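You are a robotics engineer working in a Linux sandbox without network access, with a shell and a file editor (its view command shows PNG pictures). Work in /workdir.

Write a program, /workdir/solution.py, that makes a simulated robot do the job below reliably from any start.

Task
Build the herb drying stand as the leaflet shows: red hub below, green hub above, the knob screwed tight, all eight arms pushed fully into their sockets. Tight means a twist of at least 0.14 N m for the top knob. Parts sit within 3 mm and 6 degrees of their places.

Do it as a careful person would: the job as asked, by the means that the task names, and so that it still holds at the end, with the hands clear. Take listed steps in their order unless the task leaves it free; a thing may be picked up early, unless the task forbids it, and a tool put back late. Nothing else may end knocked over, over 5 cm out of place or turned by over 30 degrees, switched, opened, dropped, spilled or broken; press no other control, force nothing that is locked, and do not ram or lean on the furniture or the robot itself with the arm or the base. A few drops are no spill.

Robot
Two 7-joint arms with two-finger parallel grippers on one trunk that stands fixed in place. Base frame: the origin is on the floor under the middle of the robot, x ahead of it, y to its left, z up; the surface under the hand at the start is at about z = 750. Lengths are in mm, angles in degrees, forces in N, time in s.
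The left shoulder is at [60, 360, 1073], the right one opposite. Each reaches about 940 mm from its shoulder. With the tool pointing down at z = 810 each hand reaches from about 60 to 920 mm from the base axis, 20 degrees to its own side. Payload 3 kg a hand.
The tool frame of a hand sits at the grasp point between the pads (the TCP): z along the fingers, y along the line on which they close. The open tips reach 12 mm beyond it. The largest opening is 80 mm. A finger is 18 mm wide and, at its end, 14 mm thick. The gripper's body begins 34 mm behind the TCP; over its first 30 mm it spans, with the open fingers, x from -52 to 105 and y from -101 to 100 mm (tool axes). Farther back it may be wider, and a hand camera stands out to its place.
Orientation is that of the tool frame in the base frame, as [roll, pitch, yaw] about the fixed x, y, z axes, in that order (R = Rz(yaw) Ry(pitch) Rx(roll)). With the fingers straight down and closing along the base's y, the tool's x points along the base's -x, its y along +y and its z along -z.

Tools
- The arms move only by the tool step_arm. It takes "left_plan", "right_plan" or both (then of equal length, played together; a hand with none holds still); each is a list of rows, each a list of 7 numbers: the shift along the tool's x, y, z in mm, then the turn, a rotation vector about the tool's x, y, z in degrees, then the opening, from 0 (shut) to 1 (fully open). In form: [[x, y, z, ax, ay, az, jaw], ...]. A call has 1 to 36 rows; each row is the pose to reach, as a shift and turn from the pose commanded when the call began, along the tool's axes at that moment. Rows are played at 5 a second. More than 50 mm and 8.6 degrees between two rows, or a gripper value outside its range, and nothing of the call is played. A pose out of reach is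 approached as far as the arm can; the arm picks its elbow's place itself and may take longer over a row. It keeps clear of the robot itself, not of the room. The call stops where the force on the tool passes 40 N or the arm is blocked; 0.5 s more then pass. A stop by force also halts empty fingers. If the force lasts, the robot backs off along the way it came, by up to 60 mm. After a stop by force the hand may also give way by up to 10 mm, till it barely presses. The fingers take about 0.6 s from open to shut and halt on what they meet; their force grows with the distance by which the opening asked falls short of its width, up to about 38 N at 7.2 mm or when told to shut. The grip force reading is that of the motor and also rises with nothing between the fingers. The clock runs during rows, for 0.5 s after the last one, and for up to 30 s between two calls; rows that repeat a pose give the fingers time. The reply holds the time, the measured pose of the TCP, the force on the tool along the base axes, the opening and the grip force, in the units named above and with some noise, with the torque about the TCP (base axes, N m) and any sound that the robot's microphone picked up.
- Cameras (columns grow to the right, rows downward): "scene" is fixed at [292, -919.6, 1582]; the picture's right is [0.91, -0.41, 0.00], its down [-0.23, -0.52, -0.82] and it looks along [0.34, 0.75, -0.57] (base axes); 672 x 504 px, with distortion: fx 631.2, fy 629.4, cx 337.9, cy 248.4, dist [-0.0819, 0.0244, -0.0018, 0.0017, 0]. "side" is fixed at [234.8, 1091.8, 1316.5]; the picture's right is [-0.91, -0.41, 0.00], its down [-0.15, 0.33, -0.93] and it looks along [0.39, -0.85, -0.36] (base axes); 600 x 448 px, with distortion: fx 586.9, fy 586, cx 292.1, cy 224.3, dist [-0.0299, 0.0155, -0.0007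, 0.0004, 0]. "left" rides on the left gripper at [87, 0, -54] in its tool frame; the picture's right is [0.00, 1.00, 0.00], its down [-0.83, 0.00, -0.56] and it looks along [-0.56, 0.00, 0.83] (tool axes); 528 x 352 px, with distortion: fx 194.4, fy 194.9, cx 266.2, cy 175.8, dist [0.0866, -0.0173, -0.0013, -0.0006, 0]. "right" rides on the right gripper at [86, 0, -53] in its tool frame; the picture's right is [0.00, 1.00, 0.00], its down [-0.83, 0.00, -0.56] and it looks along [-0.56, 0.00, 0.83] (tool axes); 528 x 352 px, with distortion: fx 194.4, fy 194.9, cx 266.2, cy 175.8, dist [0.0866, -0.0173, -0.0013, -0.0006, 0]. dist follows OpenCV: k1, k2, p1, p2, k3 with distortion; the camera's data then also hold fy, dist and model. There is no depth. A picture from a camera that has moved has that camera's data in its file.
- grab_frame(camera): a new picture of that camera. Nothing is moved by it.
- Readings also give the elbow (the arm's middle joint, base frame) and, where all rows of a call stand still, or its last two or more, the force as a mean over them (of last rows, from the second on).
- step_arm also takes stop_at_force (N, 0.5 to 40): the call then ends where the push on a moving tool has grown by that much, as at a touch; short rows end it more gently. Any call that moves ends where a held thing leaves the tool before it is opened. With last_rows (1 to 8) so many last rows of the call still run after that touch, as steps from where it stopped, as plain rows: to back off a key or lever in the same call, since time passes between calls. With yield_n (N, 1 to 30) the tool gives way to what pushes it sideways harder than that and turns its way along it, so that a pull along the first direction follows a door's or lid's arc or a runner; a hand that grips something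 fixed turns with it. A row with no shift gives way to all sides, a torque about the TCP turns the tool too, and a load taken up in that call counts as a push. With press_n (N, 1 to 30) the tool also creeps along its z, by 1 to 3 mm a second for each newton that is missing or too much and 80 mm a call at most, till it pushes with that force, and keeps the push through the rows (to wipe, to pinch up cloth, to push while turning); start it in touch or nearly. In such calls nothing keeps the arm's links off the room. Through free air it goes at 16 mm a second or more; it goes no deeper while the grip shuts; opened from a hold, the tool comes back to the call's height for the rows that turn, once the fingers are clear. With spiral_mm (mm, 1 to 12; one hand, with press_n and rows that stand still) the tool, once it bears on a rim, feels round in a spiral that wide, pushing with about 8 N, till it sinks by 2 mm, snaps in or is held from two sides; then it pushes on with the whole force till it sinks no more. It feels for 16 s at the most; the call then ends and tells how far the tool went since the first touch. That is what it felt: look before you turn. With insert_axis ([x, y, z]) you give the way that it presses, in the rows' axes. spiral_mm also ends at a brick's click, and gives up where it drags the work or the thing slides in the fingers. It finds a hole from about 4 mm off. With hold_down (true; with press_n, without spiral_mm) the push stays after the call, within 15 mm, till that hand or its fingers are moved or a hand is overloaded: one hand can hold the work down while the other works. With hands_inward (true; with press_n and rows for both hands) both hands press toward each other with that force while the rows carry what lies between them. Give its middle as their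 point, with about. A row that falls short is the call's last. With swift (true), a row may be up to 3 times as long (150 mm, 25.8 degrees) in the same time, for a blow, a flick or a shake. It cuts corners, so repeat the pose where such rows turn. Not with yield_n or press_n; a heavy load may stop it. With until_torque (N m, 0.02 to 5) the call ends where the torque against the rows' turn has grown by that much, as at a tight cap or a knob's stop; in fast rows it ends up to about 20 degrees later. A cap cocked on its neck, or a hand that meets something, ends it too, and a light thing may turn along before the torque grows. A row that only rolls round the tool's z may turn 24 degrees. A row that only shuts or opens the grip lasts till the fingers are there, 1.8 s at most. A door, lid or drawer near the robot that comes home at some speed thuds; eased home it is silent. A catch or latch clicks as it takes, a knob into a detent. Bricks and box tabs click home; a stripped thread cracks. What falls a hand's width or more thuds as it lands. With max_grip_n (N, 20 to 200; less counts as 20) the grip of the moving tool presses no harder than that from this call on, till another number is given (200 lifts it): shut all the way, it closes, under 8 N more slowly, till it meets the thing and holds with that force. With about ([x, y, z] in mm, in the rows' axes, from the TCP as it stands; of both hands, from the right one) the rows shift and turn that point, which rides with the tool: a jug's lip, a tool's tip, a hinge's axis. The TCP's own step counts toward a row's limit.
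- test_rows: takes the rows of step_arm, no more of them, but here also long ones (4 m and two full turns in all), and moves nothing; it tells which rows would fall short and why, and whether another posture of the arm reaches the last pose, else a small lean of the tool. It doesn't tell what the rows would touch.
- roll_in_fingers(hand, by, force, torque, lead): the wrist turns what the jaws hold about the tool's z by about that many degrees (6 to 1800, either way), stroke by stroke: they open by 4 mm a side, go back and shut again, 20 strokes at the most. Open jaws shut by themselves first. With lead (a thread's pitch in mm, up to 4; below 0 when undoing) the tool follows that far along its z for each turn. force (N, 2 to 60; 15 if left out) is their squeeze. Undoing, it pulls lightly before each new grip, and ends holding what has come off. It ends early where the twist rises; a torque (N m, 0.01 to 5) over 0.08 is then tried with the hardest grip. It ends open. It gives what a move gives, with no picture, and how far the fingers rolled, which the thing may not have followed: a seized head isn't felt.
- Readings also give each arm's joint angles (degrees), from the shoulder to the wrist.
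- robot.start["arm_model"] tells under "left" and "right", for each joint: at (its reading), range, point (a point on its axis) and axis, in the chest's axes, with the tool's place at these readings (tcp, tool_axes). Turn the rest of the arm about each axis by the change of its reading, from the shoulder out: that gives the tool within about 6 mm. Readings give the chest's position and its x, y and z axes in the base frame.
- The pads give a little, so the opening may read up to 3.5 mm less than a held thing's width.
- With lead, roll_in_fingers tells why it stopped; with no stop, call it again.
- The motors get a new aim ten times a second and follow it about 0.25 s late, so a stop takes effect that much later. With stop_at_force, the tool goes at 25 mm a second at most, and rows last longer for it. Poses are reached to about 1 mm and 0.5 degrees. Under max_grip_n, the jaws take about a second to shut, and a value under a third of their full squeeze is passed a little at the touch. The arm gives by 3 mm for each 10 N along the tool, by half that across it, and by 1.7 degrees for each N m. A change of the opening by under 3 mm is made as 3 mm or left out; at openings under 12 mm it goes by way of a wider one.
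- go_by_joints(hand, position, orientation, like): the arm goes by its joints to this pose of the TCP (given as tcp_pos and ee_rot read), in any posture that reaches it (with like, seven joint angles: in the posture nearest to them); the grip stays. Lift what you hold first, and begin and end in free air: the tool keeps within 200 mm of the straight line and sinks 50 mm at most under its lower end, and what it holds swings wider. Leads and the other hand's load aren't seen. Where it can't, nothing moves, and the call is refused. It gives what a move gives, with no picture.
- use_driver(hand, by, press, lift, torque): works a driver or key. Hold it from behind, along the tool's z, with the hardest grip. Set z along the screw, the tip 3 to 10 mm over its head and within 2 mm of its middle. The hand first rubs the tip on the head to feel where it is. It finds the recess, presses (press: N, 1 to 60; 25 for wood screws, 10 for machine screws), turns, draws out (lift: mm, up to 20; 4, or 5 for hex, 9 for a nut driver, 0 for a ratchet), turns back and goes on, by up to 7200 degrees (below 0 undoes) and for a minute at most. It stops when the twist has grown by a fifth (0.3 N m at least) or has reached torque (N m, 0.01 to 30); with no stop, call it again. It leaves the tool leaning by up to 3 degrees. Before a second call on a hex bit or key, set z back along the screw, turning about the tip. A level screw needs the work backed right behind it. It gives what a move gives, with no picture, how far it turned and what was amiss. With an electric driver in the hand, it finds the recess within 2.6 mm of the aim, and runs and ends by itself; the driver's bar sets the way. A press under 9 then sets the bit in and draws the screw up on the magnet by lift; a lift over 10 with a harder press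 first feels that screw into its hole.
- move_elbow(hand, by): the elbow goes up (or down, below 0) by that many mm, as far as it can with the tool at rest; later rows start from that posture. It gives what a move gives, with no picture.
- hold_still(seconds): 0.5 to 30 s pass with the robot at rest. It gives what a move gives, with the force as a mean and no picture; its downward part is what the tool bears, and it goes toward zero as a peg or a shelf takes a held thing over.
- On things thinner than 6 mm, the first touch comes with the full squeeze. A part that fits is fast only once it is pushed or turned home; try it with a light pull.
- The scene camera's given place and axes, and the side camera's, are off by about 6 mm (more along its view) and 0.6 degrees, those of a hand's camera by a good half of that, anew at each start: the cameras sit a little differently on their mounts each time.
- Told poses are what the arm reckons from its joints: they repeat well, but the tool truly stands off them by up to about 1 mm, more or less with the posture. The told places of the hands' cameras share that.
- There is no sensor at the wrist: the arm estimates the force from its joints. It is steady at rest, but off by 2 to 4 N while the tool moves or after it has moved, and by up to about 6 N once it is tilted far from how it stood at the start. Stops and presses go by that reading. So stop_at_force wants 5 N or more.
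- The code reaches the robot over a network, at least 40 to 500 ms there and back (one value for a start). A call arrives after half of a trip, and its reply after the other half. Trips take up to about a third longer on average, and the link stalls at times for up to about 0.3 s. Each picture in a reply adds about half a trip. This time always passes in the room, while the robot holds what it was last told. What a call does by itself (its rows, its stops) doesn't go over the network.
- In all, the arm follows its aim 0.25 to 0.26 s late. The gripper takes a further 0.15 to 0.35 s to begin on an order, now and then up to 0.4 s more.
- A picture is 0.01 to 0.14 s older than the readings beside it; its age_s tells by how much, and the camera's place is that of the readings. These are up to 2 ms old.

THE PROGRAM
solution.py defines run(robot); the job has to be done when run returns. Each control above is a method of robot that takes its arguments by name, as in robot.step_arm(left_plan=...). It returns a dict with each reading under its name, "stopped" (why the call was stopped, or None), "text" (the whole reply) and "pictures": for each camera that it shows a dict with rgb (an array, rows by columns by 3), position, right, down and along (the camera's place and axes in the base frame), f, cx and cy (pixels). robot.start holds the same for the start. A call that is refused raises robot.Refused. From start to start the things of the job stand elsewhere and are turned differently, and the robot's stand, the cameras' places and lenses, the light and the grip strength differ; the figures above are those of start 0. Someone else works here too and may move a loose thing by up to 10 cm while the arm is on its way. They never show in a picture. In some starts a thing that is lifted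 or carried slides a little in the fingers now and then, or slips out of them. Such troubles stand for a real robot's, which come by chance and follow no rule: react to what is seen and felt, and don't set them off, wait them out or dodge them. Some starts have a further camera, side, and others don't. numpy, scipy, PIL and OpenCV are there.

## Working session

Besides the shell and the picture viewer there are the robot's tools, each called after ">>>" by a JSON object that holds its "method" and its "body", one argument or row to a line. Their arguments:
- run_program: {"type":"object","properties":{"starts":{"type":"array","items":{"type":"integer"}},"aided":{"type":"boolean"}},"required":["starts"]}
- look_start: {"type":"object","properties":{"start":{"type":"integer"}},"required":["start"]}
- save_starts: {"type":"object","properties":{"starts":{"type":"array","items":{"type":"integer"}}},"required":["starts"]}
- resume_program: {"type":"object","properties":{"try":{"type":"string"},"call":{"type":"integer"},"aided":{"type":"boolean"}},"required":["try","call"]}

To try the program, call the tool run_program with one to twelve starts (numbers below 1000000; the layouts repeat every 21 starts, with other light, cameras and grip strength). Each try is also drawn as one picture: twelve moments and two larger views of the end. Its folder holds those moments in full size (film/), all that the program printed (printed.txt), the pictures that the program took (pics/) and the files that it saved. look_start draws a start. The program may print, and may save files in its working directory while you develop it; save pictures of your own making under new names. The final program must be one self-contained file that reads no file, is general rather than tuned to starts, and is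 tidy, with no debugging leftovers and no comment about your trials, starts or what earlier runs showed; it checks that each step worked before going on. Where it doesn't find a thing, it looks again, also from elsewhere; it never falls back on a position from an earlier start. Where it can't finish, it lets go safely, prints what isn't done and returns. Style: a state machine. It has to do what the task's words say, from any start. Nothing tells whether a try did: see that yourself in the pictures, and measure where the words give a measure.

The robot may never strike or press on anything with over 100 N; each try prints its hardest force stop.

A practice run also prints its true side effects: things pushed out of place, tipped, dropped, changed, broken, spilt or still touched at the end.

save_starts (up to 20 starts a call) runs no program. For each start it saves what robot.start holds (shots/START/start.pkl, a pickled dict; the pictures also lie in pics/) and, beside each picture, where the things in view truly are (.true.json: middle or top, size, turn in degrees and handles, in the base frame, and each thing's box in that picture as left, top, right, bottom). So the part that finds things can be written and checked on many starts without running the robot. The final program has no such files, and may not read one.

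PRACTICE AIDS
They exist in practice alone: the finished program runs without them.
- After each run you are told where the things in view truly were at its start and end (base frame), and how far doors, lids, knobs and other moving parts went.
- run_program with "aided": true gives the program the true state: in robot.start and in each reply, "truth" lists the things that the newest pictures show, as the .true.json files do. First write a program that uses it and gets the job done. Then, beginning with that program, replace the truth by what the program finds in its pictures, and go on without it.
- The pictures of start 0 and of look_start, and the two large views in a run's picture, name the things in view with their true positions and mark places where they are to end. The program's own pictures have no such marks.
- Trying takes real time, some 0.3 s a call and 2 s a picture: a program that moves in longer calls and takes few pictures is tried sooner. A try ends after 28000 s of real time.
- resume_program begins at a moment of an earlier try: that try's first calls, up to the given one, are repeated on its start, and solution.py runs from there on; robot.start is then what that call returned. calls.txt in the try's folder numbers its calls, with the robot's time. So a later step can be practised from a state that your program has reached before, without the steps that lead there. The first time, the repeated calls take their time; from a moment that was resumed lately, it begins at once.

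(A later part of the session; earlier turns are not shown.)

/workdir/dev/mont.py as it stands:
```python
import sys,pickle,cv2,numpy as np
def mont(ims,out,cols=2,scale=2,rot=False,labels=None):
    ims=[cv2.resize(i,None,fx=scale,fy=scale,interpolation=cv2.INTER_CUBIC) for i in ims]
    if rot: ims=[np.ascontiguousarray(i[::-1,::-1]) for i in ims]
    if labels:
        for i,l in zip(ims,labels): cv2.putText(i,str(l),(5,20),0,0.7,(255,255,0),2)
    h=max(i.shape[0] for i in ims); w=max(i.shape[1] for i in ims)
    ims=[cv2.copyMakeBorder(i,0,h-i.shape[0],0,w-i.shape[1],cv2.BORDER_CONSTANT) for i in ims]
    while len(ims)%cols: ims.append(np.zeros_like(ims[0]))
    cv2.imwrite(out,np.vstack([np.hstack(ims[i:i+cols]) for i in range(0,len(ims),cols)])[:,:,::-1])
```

View /tmp/a.png

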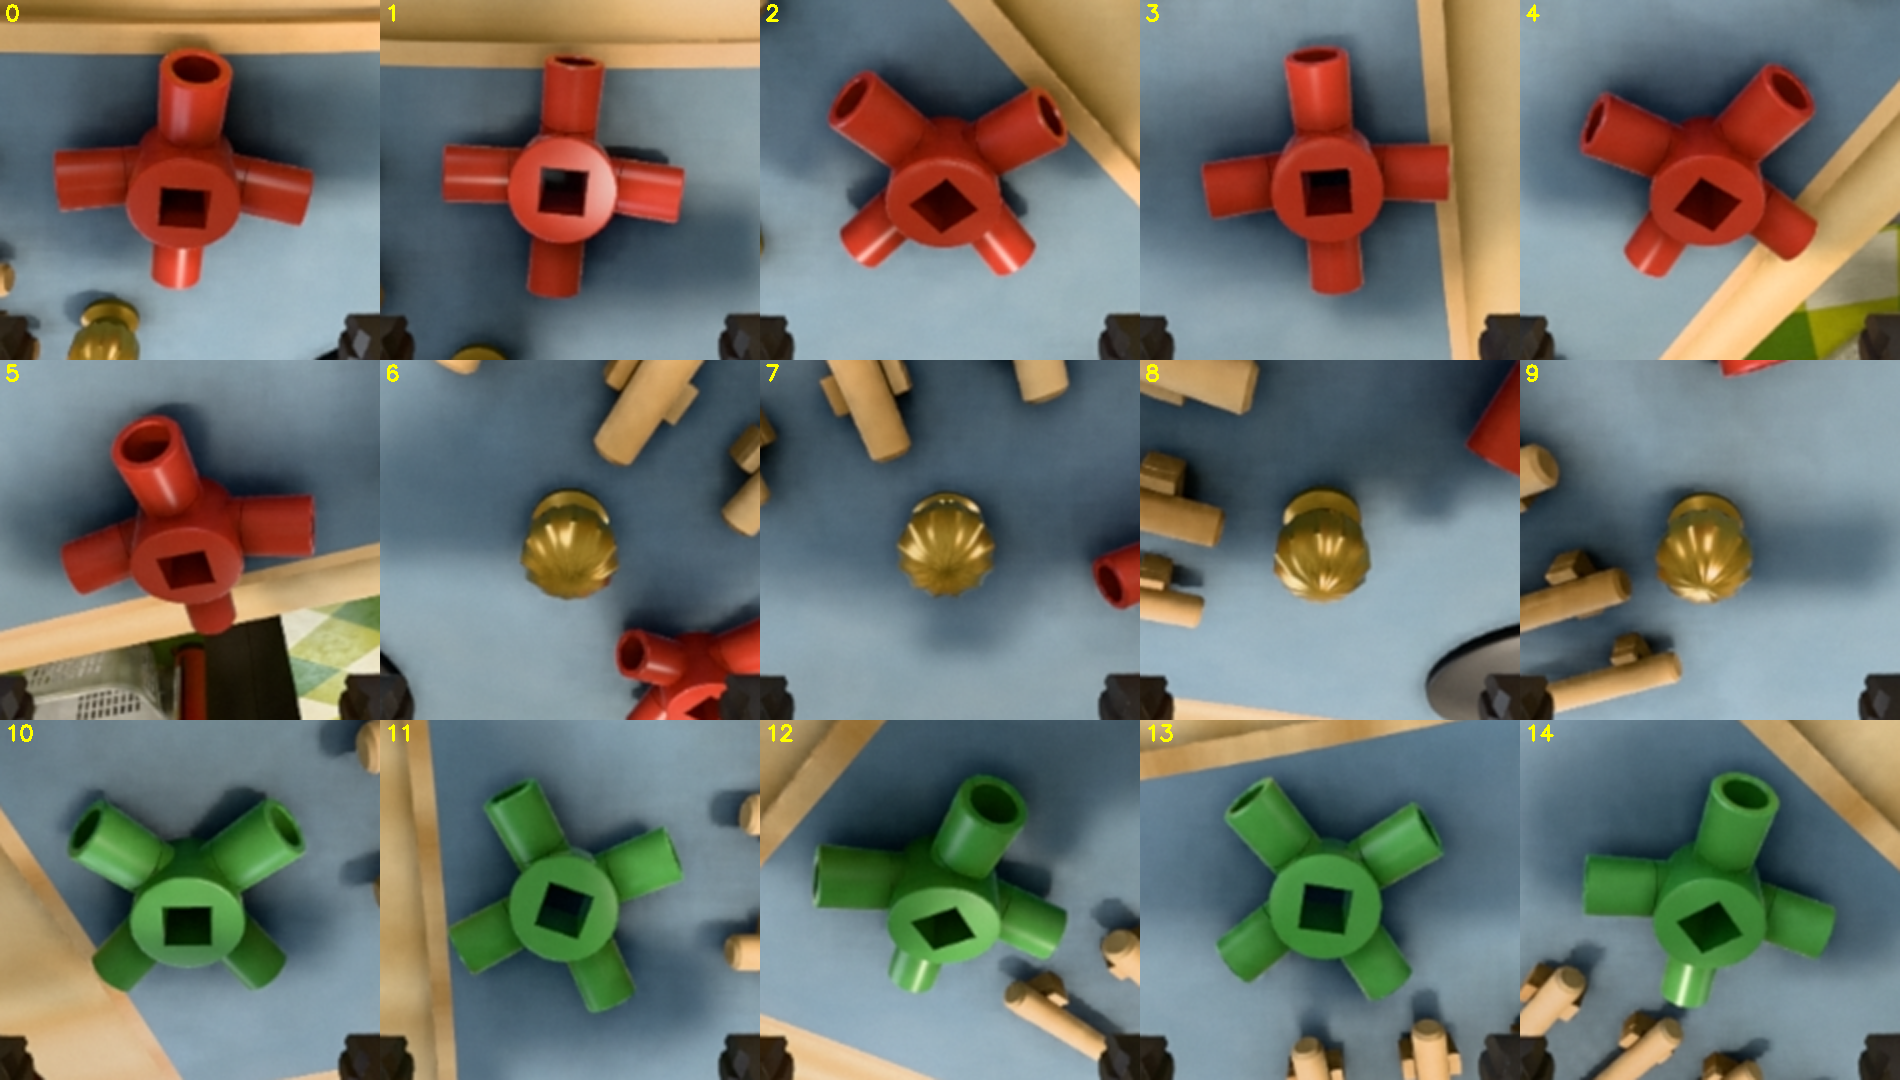

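View /tmp/b.png

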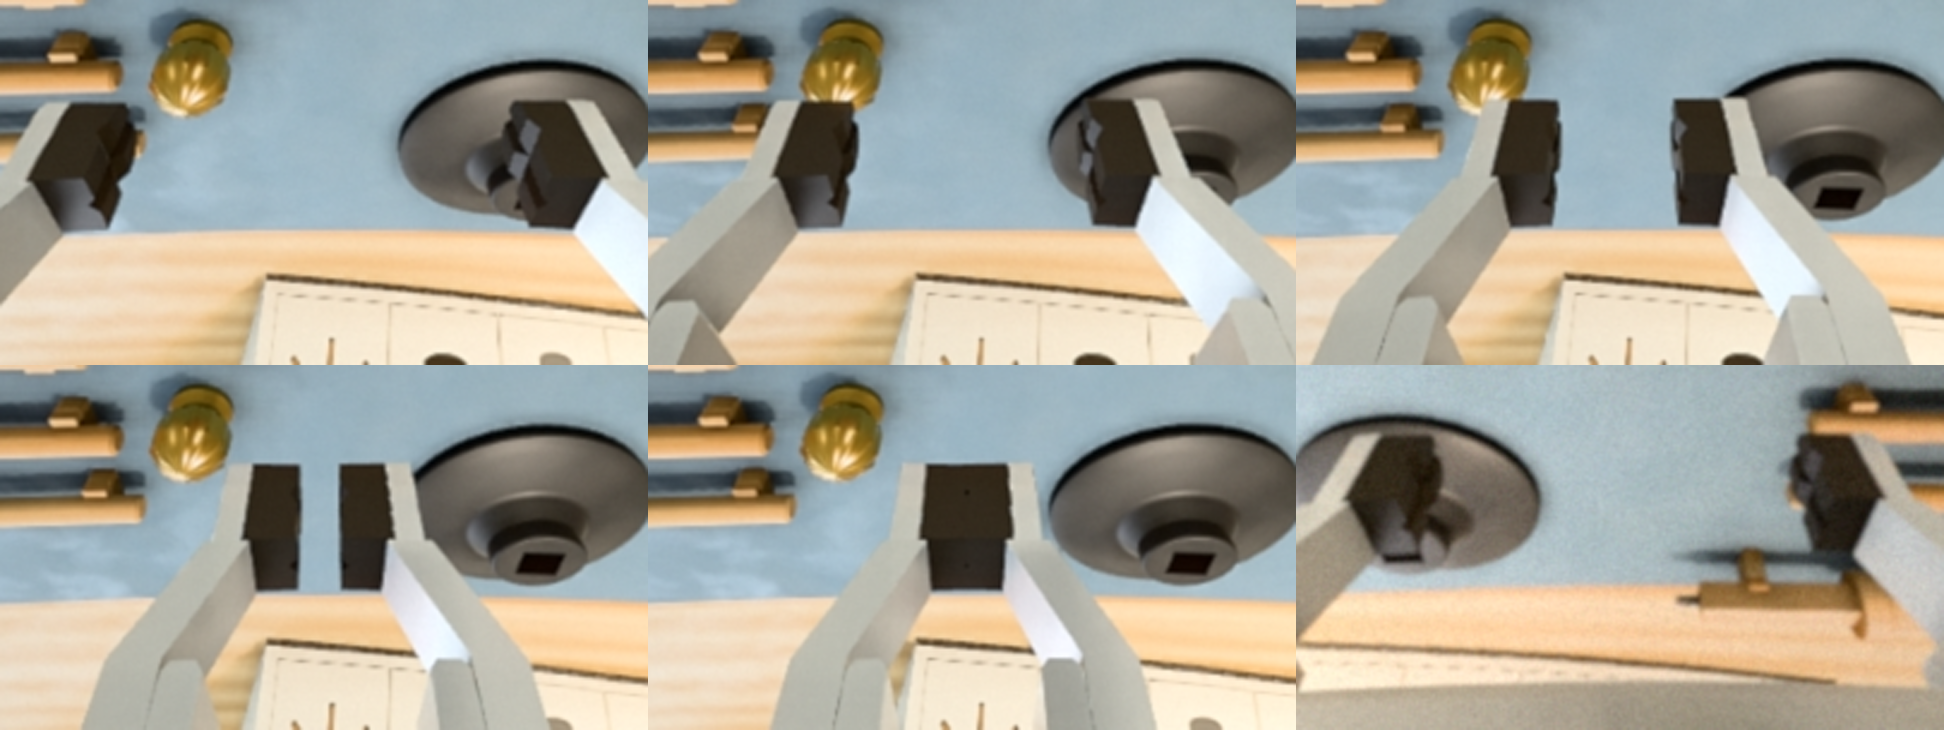

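View /tmp/c.png

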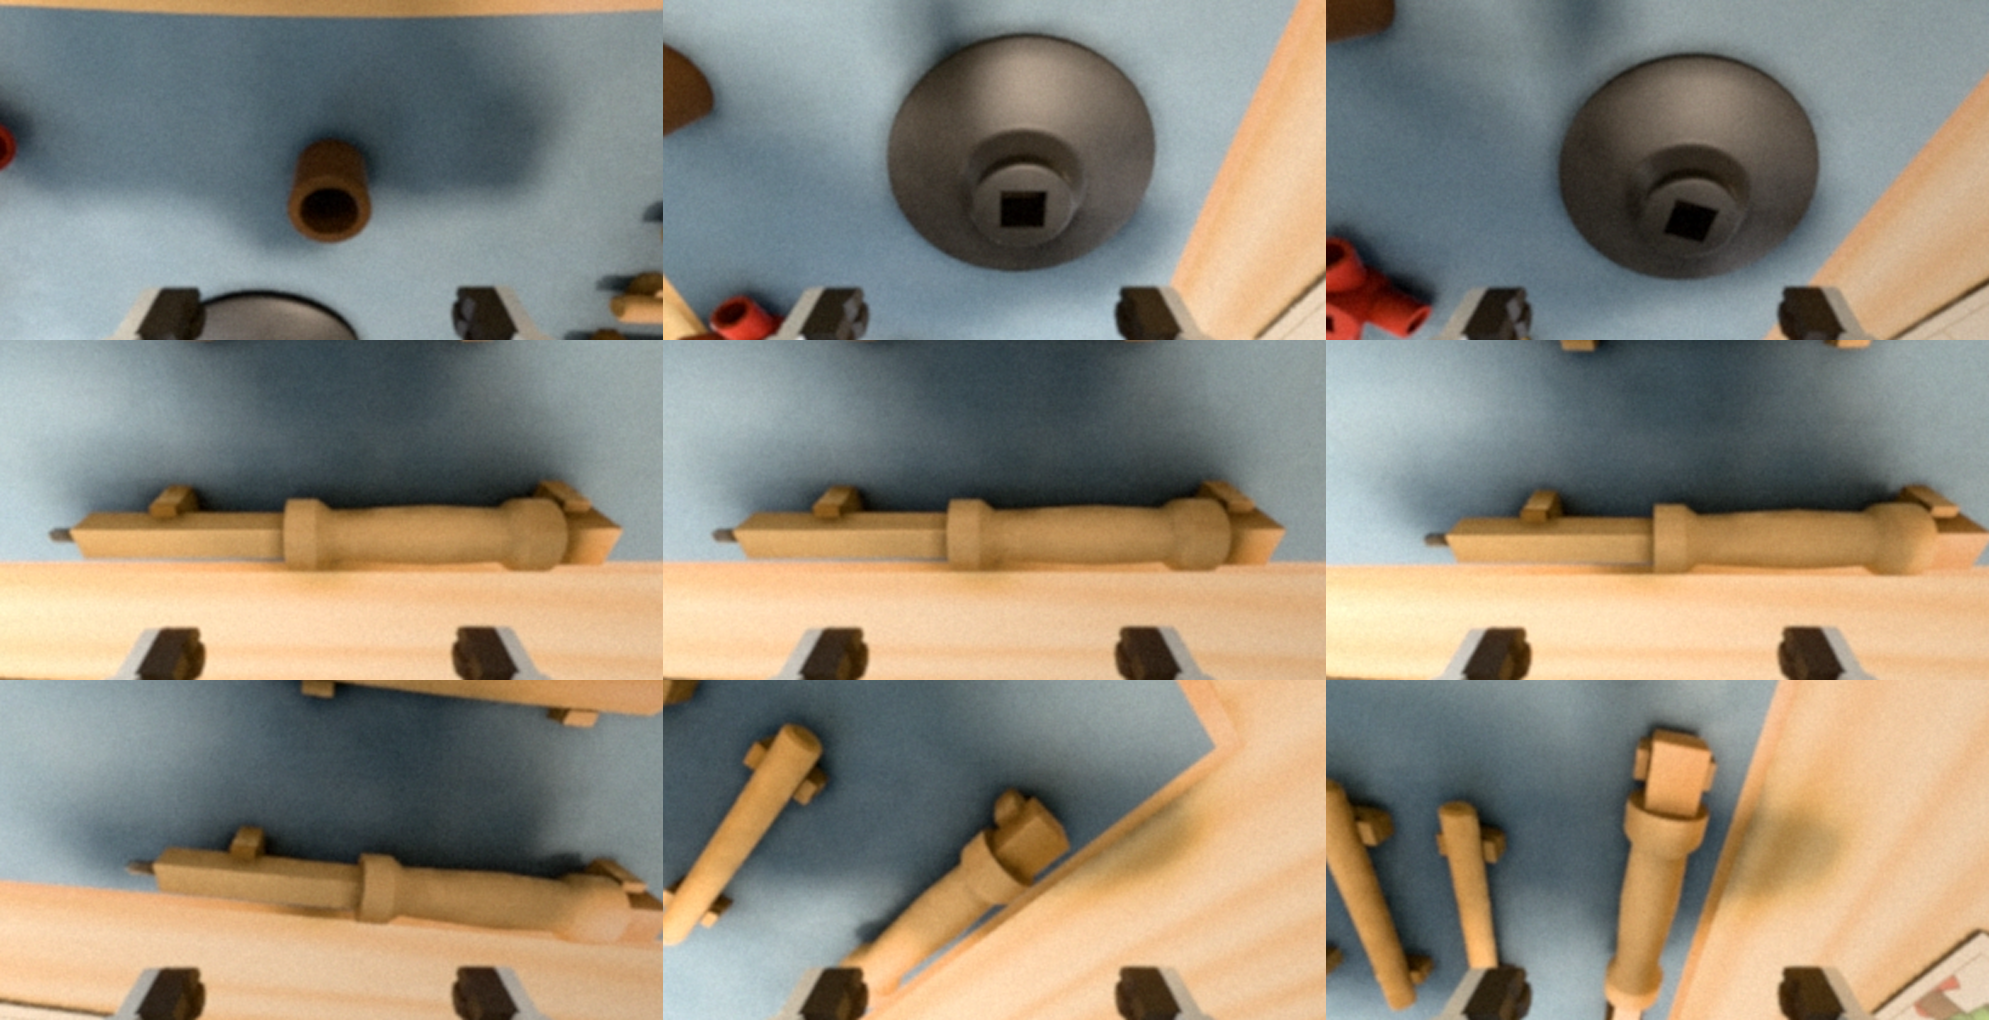

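```bash
mkdir -p /workdir/src; cd /workdir; cat > src/a_geometry.py <<'E'
import cv2
import numpy as np
from scipy.spatial.transform import Rotation

X, Y, Z = np.eye(3)


# ----------------------------------------------------------------------------
# Poses: 4 x 4 matrices, lengths in mm, angles in degrees
# ----------------------------------------------------------------------------

def unit(v):
    v = np.asarray(v, float)
    return v / np.maximum(np.linalg.norm(v, axis=-1, keepdims=True), 1e-12)


def pose(place=(0, 0, 0), axes=None):
    T = np.eye(4)
    T[:3, 3] = place
    if axes is not None:
        T[:3, :3] = axes
    return T


def shift(x=0.0, y=0.0, z=0.0):
    return pose((x, y, z))


def turn(axis, degrees=1.0):
    return pose(axes=Rotation.from_rotvec(np.asarray(axis, float) * degrees, degrees=True).as_matrix())


def nudge(step):
    """The pose of a shift and a rotation vector."""
    return pose(step[:3]) @ turn(step[3:])


def inverse(T):
    return pose(-T[:3, :3].T @ T[:3, 3], T[:3, :3].T)


def between(A, B):
    """Shift and rotation vector that lead from pose A to pose B, in A's axes."""
    T = inverse(A) @ B
    return np.r_[T[:3, 3], Rotation.from_matrix(T[:3, :3]).as_rotvec(degrees=True)]


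def apply(T, points):
    return np.asarray(points, float) @ T[:3, :3].T + T[:3, 3]


def angle(a, b):
    return np.degrees(np.arccos(np.clip(unit(a) @ unit(b), -1, 1)))


def heading(v):
    return np.degrees(np.arctan2(v[1], v[0]))


def wrap(degrees, period=360.0):
    return (degrees + period / 2) % period - period / 2


def frame(place, z, x):
    """The pose whose z axis is z and whose x axis is as near to x as can be."""
    z = unit(z)
    y = unit(np.cross(z, x))
    return pose(place, np.column_stack([np.cross(y, z), y, z]))
E
cat > src/b_shape.py <<'E'


# ----------------------------------------------------------------------------
# Shapes: solids that hide things, and the edges that they show in a picture
# ----------------------------------------------------------------------------

CREASE, HOLE = 0, 1


class Shape:
    def __init__(self, colour, spacing=2.0):
        self.colour = colour
        self.spacing = spacing
        self.marks = np.zeros((0, 10))   # point, tangent, way into the hole, kind
        self.rings = np.zeros((0, 8))    # centre, axis, radius, slope
        self.cones = np.zeros((0, 9))    # base, axis, length, radius, slope
        self.boxes = np.zeros((0, 15))   # centre, three axes, half sizes

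    def _steps(self, length, least=1):
        n = max(least, int(round(length / self.spacing)))
        return (np.arange(n) + 0.5) / n

    def _mark(self, T, points, tangents, inward, kind):
        R = T[:3, :3].T
        rows = np.column_stack([apply(T, points), tangents @ R, inward @ R, np.full(len(points), kind)])
        self.marks = np.vstack([self.marks, rows])

    def line(self, T, a, b, kind=CREASE, inward=Z):
        a, b = np.asarray(a, float), np.asarray(b, float)
        spacing = 0.5 if kind == HOLE else 1.0
        s = 0.08 + 0.84 * self._steps(np.linalg.norm(b - a) / spacing, 2)[:, None]
        self._mark(T, a + s * (b - a), np.tile(unit(b - a), (len(s), 1)), np.tile(inward, (len(s), 1)), kind)

    def circle(self, T, z, r, kind=CREASE):
        a = 2 * np.pi * self._steps(2 * np.pi * r, 12)
        out = np.column_stack([np.cos(a), np.sin(a), 0 * a])
        self._mark(T, r * out + z * Z, np.cross(Z, out), -out, kind)

    def square_hole(self, T, z, half):
        for k in range(4):
            self.line(T @ turn(Z, 90 * k), (half, -half, z), (half, half, z), HOLE, -X)

    def turned(self, T, profile, sharp=(), outline=True):
        """A solid of revolution about T's z from (z, radius) pairs; sharp lists the pairs that show a rim."""
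        for (z0, r0), (z1, r1) in zip(profile, profile[1:]):
            if z1 - z0 < 1e-6:
                continue
            slope = (r1 - r0) / (z1 - z0)
            self.cones = np.vstack([self.cones, np.r_[apply(T, z0 * Z), T[:3, 2], z1 - z0, r0, slope]])
            for s in self._steps(z1 - z0) if outline else ():
                ring = np.r_[apply(T, (z0 + s * (z1 - z0)) * Z), T[:3, 2], r0 + s * (r1 - r0), slope]
                self.rings = np.vstack([self.rings, ring])
        for k in sharp:
            self.circle(T, *profile[k])

    def block(self, T, low, high, edges=True):
        low, high = np.asarray(low, float), np.asarray(high, float)
        self.boxes = np.vstack([self.boxes, np.r_[apply(T, (low + high) / 2), T[:3, :3].T.ravel(), (high - low) / 2]])
        for k in range(3) if edges else ():
            for u in (low, high):
                for v in (low, high):
                    a = low.copy()
                    a[(k + 1) % 3], a[(k + 2) % 3] = u[(k + 1) % 3], v[(k + 2) % 3]
                    b = a.copy()
                    b[k] = high[k]
                    self.line(T, a, b)

    def edges(self, eye):
        """Edge points as seen from eye (own frame): rows like marks, and which of them exist."""
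        centre, axis, r, slope = self.rings[:, :3], self.rings[:, 3:6], self.rings[:, 6:7], self.rings[:, 7:]
        d = centre - eye
        along = np.sum(d * axis, 1, keepdims=True)
        across = d - along * axis
        cos = (slope * along - r) / np.maximum(np.linalg.norm(across, axis=1, keepdims=True), 1e-6)
        real = np.abs(cos[:, 0]) < 0.98
        cos = np.clip(cos, -1, 1)
        rows = [self.marks]
        for sign in (1, -1):
            out = cos * unit(across) + sign * np.sqrt(1 - cos ** 2) * np.cross(axis, unit(across))
            rows.append(np.column_stack([centre + r * out, unit(axis + slope * out), -out, 0 * r]))
        return np.vstack(rows), np.r_[np.ones(len(self.marks), bool), real, real]

    def hit(self, eye, rays, reach, grow=0.0):
        """Which of the unit rays from eye meet the shape within reach, the shape grown by some mm."""
        found = np.zeros(len(rays), bool)
        reach = np.broadcast_to(reach, len(rays))[:, None]
        if len(self.cones):
            axis, length, radius, slope = self.cones[:, 3:6], *self.cones[:, 6:].T
            e = eye - self.cones[:, :3]
            z0 = np.sum(e * axis, 1)
            dz = rays @ axis.T
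            dz = np.where(np.abs(dz) < 1e-9, 1e-9, dz)
            ta, tb = (-grow - z0) / dz, (length + grow - z0) / dz
            t0, t1 = np.maximum(np.minimum(ta, tb), 0), np.minimum(np.maximum(ta, tb), reach)
            r0 = radius + grow * np.hypot(1, slope) + slope * z0
            a = 1 - dz ** 2 * (1 + slope ** 2)
            b = rays @ e.T - z0 * dz - r0 * slope * dz
            c = np.sum(e * e, 1) - z0 ** 2 - r0 ** 2
            mid = np.minimum(np.maximum(-b / np.where(np.abs(a) < 1e-9, 1e-9, a), t0), t1)
            inside = np.min([(a * t + 2 * b) * t + c for t in (t0, t1, mid)], axis=0) < 0
            found |= np.any(inside & (t0 < t1) & (length + 2 * grow > 0), 1)
        for box in self.boxes:
            axes, half = box[3:12].reshape(3, 3), box[12:] + grow
            e, d = axes @ (eye - box[:3]), rays @ axes.T
            d = np.where(np.abs(d) < 1e-9, 1e-9, d)
            ta, tb = (-half - e) / d, (half - e) / d
            found |= np.maximum(np.minimum(ta, tb).max(1), 0) < np.minimum(np.maximum(ta, tb).min(1), reach[:, 0])
        return found
E
cat > dev/geo.py <<'E'
import sys,pickle
exec(open('/workdir/src/a_geometry.py').read()); exec(open('/workdir/src/b_shape.py').read())
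sys.path.insert(0,'/workdir/dev'); from mont import mont
from scipy.optimize import least_squares
I=np.eye(4)
def project(pic,P):
    z=np.maximum(P[:,2],1e-3); x,y=P[:,0]/z,P[:,1]/z; k1,k2,p1,p2,k3=pic['dist']; r2=x*x+y*y
    g=1+r2*(k1+r2*(k2+r2*k3))
    return np.column_stack([pic['f']*(x*g+2*p1*x*y+p2*(r2+2*x*x))+pic['cx'],pic['fy']*(y*g+p1*(r2+2*y*y)+2*p2*x*y)+pic['cy']])
def campose(pic):
    U,_,V=np.linalg.svd(np.column_stack([pic['right'],pic['down'],pic['along']])); return pose(pic['position'],U@V)
class FixN(Shape):
    N={}
    def __init__(s,key,sp=2.0): super().__init__(None,sp); s.key=key; s.i=0
    def _steps(s,length,least=1):
        s.i+=1; n=FixN.N.setdefault((s.key,s.i),max(least,int(round(length/s.spacing)))); return (np.arange(n)+.5)/n
def hub(g,c):
    s=FixN(c); s.turned(I,[(0,g['hr']),(26,g['hr'])],(0,1)); s.square_hole(I,26,g['hs'])
    for k in range(4):
        T=turn(Z,90*k+(45 if c=='green' else 0))@shift(g[c+'m'],0,g[c+'z'])@turn(Y,90-g[c+'e'])
        s.turned(T,[(-25,g['so']),(0,g['so'])],(1,)); s.circle(T,0,g['si'],HOLE)
    return s
def dowel(g):
    s=FixN('d',3); L=g['dl']; r=g['dr']; s.turned(I,[(-L,r-.8),(-L+.8,r),(L-.8,r),(L,r-.8)],(0,3)); return s
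def foot(g):
    s=FixN('f',3); s.turned(I,[(0,g['fr']),(g['fz1'],g['fr']),(g['fz2'],g['fr2']),(g['fz2'],g['fb']),(g['fh'],g['fb'])],(0,1,4)); s.square_hole(I,g['fh'],g['fs']); return s
def spacer(g):
    s=FixN('s'); s.turned(I,[(0,g['sr']),(g['sh'],g['sr'])],(0,1)); s.circle(I,g['sh'],g['sb'],HOLE); return s
def post(g):
    s=FixN('p'); t=g['pt']; q=g['pq']
    s.block(I,(-t,-t,0),(t,t,g['p1'])); 
    s.turned(I,[(g['p1'],g['pr']),(g['p2'],g['pr']),(g['p3'],g['pr3']),(g['p4'],g['pr4']),(g['p5'],g['pr5']),(g['p6'],g['pr6']),(g['p7'],g['pr6'])],(0,6))
    s.block(I,(-q,-q,g['p7']),(q,q,g['p8'])); s.turned(I,[(g['p8'],g['ps']),(g['p9'],g['ps'])],(1,)); return s
def knob(g):
    s=FixN('k',1.5); s.turned(I,[(0,g['kr']),(g['kz'],g['kr']),(7,9),(11,g['k11']),(15,g['k15']),(19,g['k19']),(23,g['k23']),(27,g['k27']),(31,g['k31']),(33,2)],(0,)); return s
def fingers(g,w):
    s=FixN('fg',1.0)
    for sg in (1,-1):
        y0=sg*(w/2+g['fw']); y1=sg*(w/2+g['fy1']); y2=sg*(w/2+g['fy2'])
        s.block(I,(-g['fx'],min(y0,y1),g['fz0']),(g['fx'],max(y0,y1),g['ft']),edges=False)
        s.line(I,(g['fx'],y0,g['ft']),(g['fx'],y1,g['ft']))
        s.line(I,(-g['fx'],y0+sg*1.5,g['fz0']),(-g['fx'],y1-sg,g['fz0']))
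        s.line(I,(g['fx'],y1,g['ft']),(g['fx'],y1,g['fz0']))
        s.line(I,(g['fx'],y1,g['fz0']),(-g['fx'],y1,g['fz0']))
    return s
def measure(img,uv,n,K):
    d=np.arange(-K-2,K+2.01,.5); t=np.column_stack([-n[:,1],n[:,0]]); prof=0
    for o in (-1,0,1):
        m=(uv[:,None]+d[None,:,None]*n[:,None]+o*t[:,None]).astype(np.float32)
        prof=prof+cv2.remap(img,m[...,0],m[...,1],cv2.INTER_CUBIC,borderMode=cv2.BORDER_REPLICATE)/3
    g=(prof[:,4:]-prof[:,:-4])*.5+(prof[:,3:-1]-prof[:,1:-3]); d=d[2:-2]
    mag=np.linalg.norm(g,axis=2)
    pk=(mag[:,1:-1]>=mag[:,:-2])&(mag[:,1:-1]>mag[:,2:])
    sc=pk*mag[:,1:-1]*np.exp(-.5*(d[1:-1]/(K*.7))**2)
    j=sc.argmax(1)+1; r=np.arange(len(uv)); a,b,c=mag[r,j-1],mag[r,j],mag[r,j+1]
    return d[j]+.5*np.clip(.5*(a-c)/np.minimum(a-2*b+c,-1e-6),-1,1), b*(sc.max(1)>0)
E
cat > dev/geo1.py <<'E'
exec(open('/workdir/dev/geo.py').read())
LOG=pickle.load(open('/workdir/runs/006_start13/log.pkl','rb'))
GAM=float(sys.argv[1])
g=dict(hr=17,hs=7.3,so=9,si=6.3,redm=39.5,redz=14,rede=10,greenm=39.5,greenz=14,greene=10,dl=65,dr=6,fr=60,fz1=5,fz2=14,fr2=26,fb=20,fh=28,fs=9.3,sr=15,sh=30,sb=10.5,
 pt=9,pq=7,p1=22,pr=15,p2=36,p3=42,pr3=11.5,p4=75,pr4=13,p5=108,pr5=11.5,p6=114,pr6=15,p7=126,p8=208,ps=3,p9=221,kr=13,kz=3,k11=11,k15=13.5,k19=14,k23=13,k27=10.5,k31=6,
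 fw=0,fy1=9,fy2=14,fx=9,fz0=-8,ft=12,bright=0,bleft=0)
B={'red':('red',shift(635,-114,759)@turn(Z,85)),'green':('green',shift(752,-367,759)@turn(Z,161)),'knob':('knob',shift(719,-149,759)),'spacer':('spacer',shift(655,40,759)),'foot':('foot',shift(790,0,759)),'post':('post',shift(850,351.5,782)@turn(X,90))}
for i,x in enumerate((632,678,724,770)):
    B[f'dR{i}']=('dowel',shift(x,-245,773)@turn(X,90)); B[f'dL{i}']=('dowel',shift(x,245,773)@turn(X,90))
for b in B:
    for k in range(6): g[f'{b}_{k}']=0
for s in ('left','right'):
    for k in range(6): g[f'{s}_{k}']=0
for i in range(len(LOG)):
    for k in range(3): g[f'v{i}_{k}']=0
import os
if os.path.exists('/tmp/g.pkl'): g.update(pickle.load(open('/tmp/g.pkl','rb')))
USE={'red':['red'],'green':['green'],'knob':['knob'],'spacer':['spacer'],'foot':['foot'],'post':['post'],'rackR':['dR0','dR1','dR2','dR3','red','green'],'rackL':['dL0','dL1','dL2','dL3'],'fingers':['fg']}
MOUNT={s:np.mean([inverse(pose(l[1][s][0],l[1][s][1]))@campose(l[3]) for l in LOG if l[2]==s],0) for s in ('left','right')}
print(MOUNT)
mk={'red':lambda g:hub(g,'red'),'green':lambda g:hub(g,'green'),'knob':knob,'spacer':spacer,'foot':foot,'post':post,'dowel':dowel}
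cache={}
def shape(kind,g,*a):
    key=(kind,a,tuple(v for k,v in g.items() if '_' not in k))
    if key not in cache:
        if len(cache)>3000: cache.clear()
        cache[key]=fingers(g,*a) if kind=='fg' else mk[kind](g)
    return cache[key]
def rel(g,i,b):
    l=LOG[i]; side=l[2]; d=nudge(np.array([g[f'{side}_{k}'] for k in range(6)]))
    if b=='fg': return shape('fg',g,l[1][side][2]),inverse(MOUNT[side]@d)
    C=shift(*[g[f'v{i}_{k}'] for k in range(3)])@campose(l[3])@d
    return shape(B[b][0],g),inverse(C)@B[b][1]@nudge(np.array([g[f'{b}_{k}'] for k in range(6)]))
IMG=[((l[3]['rgb']/255.)**GAM*255).astype(np.float32) for l in LOG]
def match(g,K):
    M=[]
    for i,l in enumerate(LOG):
        for b in USE[l[0]]:
            s,T=rel(g,i,b); eye=inverse(T)[:3,3]; E,ok=s.edges(eye); P=E[:,:3]; dist=np.linalg.norm(P-eye,axis=1)
            if b!='fg': ok=ok&~s.hit(eye,unit(P-eye),dist-.5,-.15)
            Pc=apply(T,P); uv=project(l[3],Pc); t=project(l[3],apply(T,P+.1*E[:,3:6]))-uv; n=unit(np.column_stack([t[:,1],-t[:,0]]))
            ok&=(Pc[:,2]>20)&(uv[:,0]>8)&(uv[:,0]<520)&(uv[:,1]>8)&(uv[:,1]<(344 if b=='fg' else 235))&(np.hypot(Pc[:,0],Pc[:,1])<1.6*Pc[:,2])
            side=unit(np.cross(P-eye,E[:,3:6])); side*=np.sign(np.sum((project(l[3],apply(T,P+.1*side))-uv)*n,1))[:,None]
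            a,c=[s.hit(eye,unit(P+sg*side*dist[:,None]*1.5/194-eye),1e4) for sg in (1,-1)]
            out=c.astype(int)-a
            if not ok.any(): continue
            idx=np.nonzero(ok)[0]; off,mag=measure(IMG[i],uv[idx],n[idx],K)
            w=np.clip((mag-8)/30,0,1)*np.where((out[idx]!=0)|(E[idx,9]==1)|(b=='fg'),1,.5)
            M.append((i,b,idx,uv[idx]+off[:,None]*n[idx],n[idx],w,out[idx]))
    return M
def res1(g,m):
    i,b,idx,tg,n,w,out=m; s,T=rel(g,i,b); E,_=s.edges(inverse(T)[:3,3])
    return np.sum((project(LOG[i][3],apply(T,E[idx,:3]))-tg)*n,1)+out*g['b'+LOG[i][2]]
sig={k:3. for k in g}
for k in g:
    if k[0]=='v' and '_' in k: sig[k]=.3
for s in ('left','right'):
    for k in (3,4,5): sig[f'{s}_{k}']=.4
for b in B:
    for k in range(6): sig[f'{b}_{k}']=.5 if k<3 else .05
    sig[f'{b}_5']=3
for b in B:
    if b[0]=='d' or b=='post': sig[f'{b}_1']=.3
    else: sig[f'{b}_2']=.3
sig.update(dl=.3,dr=.05,fr=.3,sr=.2,sh=.2,fh=.3,p9=.5,pr=.3,bleft=.3,bright=.3)
g0=dict(g)
for k in g:
    if '_' in k or k in('bleft','bright'): g0[k]=0
g0.update(dl=65,dr=6,fr=60,sr=15,sh=30,fh=28,p9=221,pr=15)
keys=list(g)
for K in eval(sys.argv[2]):
    M=match(g,K); H=np.diag([1/sig[k]**2 for k in keys]); v=np.array([(g0[k]-g[k])/sig[k]**2 for k in keys]); al=[]
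    for m in M:
        r=res1(g,m); w=m[5]/(1+(r/(.25*K))**2)/.6**2; al+=list(r[m[5]>.5]); J=np.zeros((len(r),len(keys)))
        for j,k in enumerate(keys):
            if '_' in k and k.split('_')[0] not in (m[1],LOG[m[0]][2],f'v{m[0]}'): continue
            h=dict(g); h[k]+=.01; J[:,j]=(res1(h,m)-r)/.01
        H+=J.T@(J*w[:,None]); v-=J.T@(w*r)
    st=np.linalg.solve(H,v)
    for k,x in zip(keys,st): g[k]+=x
    print(K,np.median(np.abs(al)),np.abs(st).max(),flush=True)
pickle.dump(g,open('/tmp/g.pkl','wb'))
sd=np.sqrt(np.diag(np.linalg.inv(H)))
print({k:(round(float(g[k]),2),round(float(s),2)) for k,s in zip(keys,sd) if '_' not in k})
for b in list(B)+['left','right']: print(b,np.round([g[f'{b}_{k}'] for k in range(6)],2))
print(np.round([[g[f'v{i}_{k}'] for i in range(len(LOG))] for k in range(3)],1))
ims={}
for m in match(g,2):
    i=m[0]; im=ims.setdefault(i,cv2.resize(LOG[i][3]['rgb'],None,fx=4,fy=4,interpolation=cv2.INTER_CUBIC))
    s,T=rel(g,i,m[1]); E,_=s.edges(inverse(T)[:3,3])
    for p,o in zip(project(LOG[i][3],apply(T,E[m[2],:3])),m[6]): cv2.circle(im,tuple(np.round((p+.5)*4-.5).astype(int)),1,(255,255,0) if o else (0,255,255),-1)
pickle.dump(ims,open('/tmp/ims.pkl','wb'))
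E
rm -f /tmp/g.pkl; time python3 dev/geo1.py 1 "[9,8,6,5,4,3,2,2]"
python3 -c "
import sys; sys.path.insert(0,'dev')
from mont import *
I=pickle.load(open('/tmp/ims.pkl','rb'))
mont([I[i][340:1000,740:1380] for i in (0,12,8,23,26)]+[I[20][800:1400,740:1380]],'/tmp/a.png',scale=1,cols=3)
mont([I[30][500:900,300:1850],I[33][500:900,300:1850],I[15][200:1000,300:1850]],'/tmp/b.png',scale=1,cols=1)
"
```

```text
{'left': array([[ 4.58312159e-04, -8.27323819e-01, -5.61723827e-01,
         8.64667543e+01],
       [ 9.99998967e-01,  9.49886864e-04, -5.82819196e-04,
        -8.99786985e-02],
       [ 1.01569577e-03, -5.61723192e-01,  8.27323651e-01,
        -5.29325137e+01],
       [ 0.00000000e+00,  0.00000000e+00,  0.00000000e+00,
         1.00000000e+00]]), 'right': array([[ 6.80992118e-04, -8.27349960e-01, -5.61685425e-01,
         8.67953146e+01],
       [ 9.99998730e-01,  5.14122260e-04,  4.54665159e-04,
        -2.02400229e-02],
       [-8.73639861e-05, -5.61685242e-01,  8.27349438e-01,
        -5.31451757e+01],
       [ 0.00000000e+00,  0.00000000e+00,  0.00000000e+00,
         1.00000000e+00]])}
9 2.7105954438447943 4.3723509839151165
8 0.8343852656919448 1.712261383243267
6 0.4671946689486549 1.1000328579597987
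5 0.37631047502228443 1.0505084115726948
4 0.34603853425421555 1.1785566903485196
3 0.31419924328093163 6.764072533535508
2 0.28759547672927926 1.0277584185993351
2 0.2764049557144935 0.7340018434497544
{'hr': (16.83, 0.03), 'hs': (7.19, 0.02), 'so': (9.2, 0.02), 'si': (6.31, 0.04), 'redm': (38.52, 0.05), 'redz': (16.31, 0.06), 'rede': (13.6, 0.19), 'greenm': (38.54, 0.05), 'greenz': (16.15, 0.06), 'greene': (12.9, 0.19), 'dl': (64.49, 0.07), 'dr': (6.05, 0.03), 'fr': (59.71, 0.14), 'fz1': (3.19, 0.23), 'fz2': (14.0, 3.0), 'fr2': (26.0, 3.0), 'fb': (20.52, 0.09), 'fh': (26.61, 0.18), 'fs': (8.89, 0.04), 'sr': (14.48, 0.06), 'sh': (29.42, 0.16), 'sb': (10.21, 0.05), 'pt': (8.76, 0.04), 'pq': (7.34, 0.03), 'p1': (21.63, 0.08), 'pr': (15.0, 0.05), 'p2': (33.63, 0.33), 'p3': (39.38, 0.34), 'pr3': (11.25, 0.07), 'p4': (68.62, 0.96), 'pr4': (12.6, 0.06), 'p5': (108.01, 0.44), 'pr5': (10.61, 0.08), 'p6': (114.15, 0.42), 'pr6': (15.02, 0.07), 'p7': (126.62, 0.18), 'p8': (206.94, 0.29), 'ps': (2.19, 0.1), 'p9': (219.98, 0.31), 'kr': (10.82, 0.2), 'kz': (3.0, 3.0), 'k11': (14.35, 0.4), 'k15': (15.08, 0.22), 'k19': (14.44, 0.18), 'k23': (14.06, 0.17), 'k27': (12.74, 0.23), 'k31': (6.0, 3.0), 'fw': (0.0, 3.0), 'fy1': (8.48, 0.03), 'fy2': (14.0, 3.0), 'fx': (10.08, 0.07), 'fz0': (-7.52, 0.14), 'ft': (11.61, 0.16), 'bright': (0.03, 0.03), 'bleft': (-0.0, 0.04)}
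red [-1.03 -0.08  1.55  0.04  0.12 -0.46]
green [-0.37  1.02  1.29  0.03 -0.01 -0.39]
knob [-0.04 -0.58  0.44  0.   -0.    0.  ]
spacer [-0.19  0.19 -1.1   0.   -0.01 -0.  ]
foot [ 0.09 -0.17 -0.8  -0.06 -0.1  -0.29]
post [-0.05 -2.29  0.12  0.02  0.09  1.86]
dR0 [ 0.01  0.82  0.82  0.01 -0.04 -0.  ]
dL0 [ 0.33 -1.12  0.1   0.01 -0.03  0.  ]
dR1 [ 0.24  0.68  0.93  0.   -0.03 -0.  ]
dL1 [-0.17 -0.83  0.08  0.02 -0.03 -0.  ]
dR2 [ 0.43  0.76  1.01  0.01 -0.02 -0.  ]
dL2 [-0.76 -0.72  0.38  0.01 -0.01 -0.  ]
dR3 [ 0.52  0.83  0.96  0.01 -0.02  0.  ]
dL3 [-1.45 -0.39  0.12  0.02 -0.01  0.  ]
left [ 1.29  1.26 -1.93  0.25  0.27  0.18]
right [ 1.53 -1.06 -0.94 -0.28  0.13  0.11]
[[-0.3 -1.3 -0.3 -0.2  0.6  0.2  0.3  0.1 -0.5  0.2 -0.1 -1.   0.3  0.4
   1.   0.8 -0.  -0.4  0.   0.   0.   0.   0.   0.4  0.4 -0.7 -0.3 -0.1
  -0.   0.4  0.2  0.1 -0.1  0.1 -0.   0.1 -0.3 -0.5  0.4  0.8  0.   0.
   0.   0.   0. ]
 [ 0.7  0.5 -0.  -0.8 -0.   0.3 -0.  -0.1  0.2  0.1  0.9  0.2  0.1 -0.5
  -0.1  0.   0.3  0.6  0.   0.   0.   0.   0.   0.5 -0.3 -0.4 -0.1  0.
  -0.2  0.3  0.4  0.4  0.2  0.3 -0.2 -0.6 -0.4  0.5 -0.5  0.2  0.   0.
   0.   0.   0. ]
 [-0.2 -0.5 -0.2 -0.3 -0.2 -0.5 -0.1 -0.1 -0.3  0.1 -0.6 -0.5 -0.3 -0.5
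  -0.5 -0.8 -0.3 -0.6  0.   0.   0.   0.   0.   0.5 -0.   0.6  0.3  0.1
   0.3  0.2  0.5  0.5  0.5  0.4  0.3  0.   0.   0.7  1.2  1.2  0.   0.
   0.   0.   0. ]]
real	0m26.313s
user	0m43.483s
sys	0m2.298s
```

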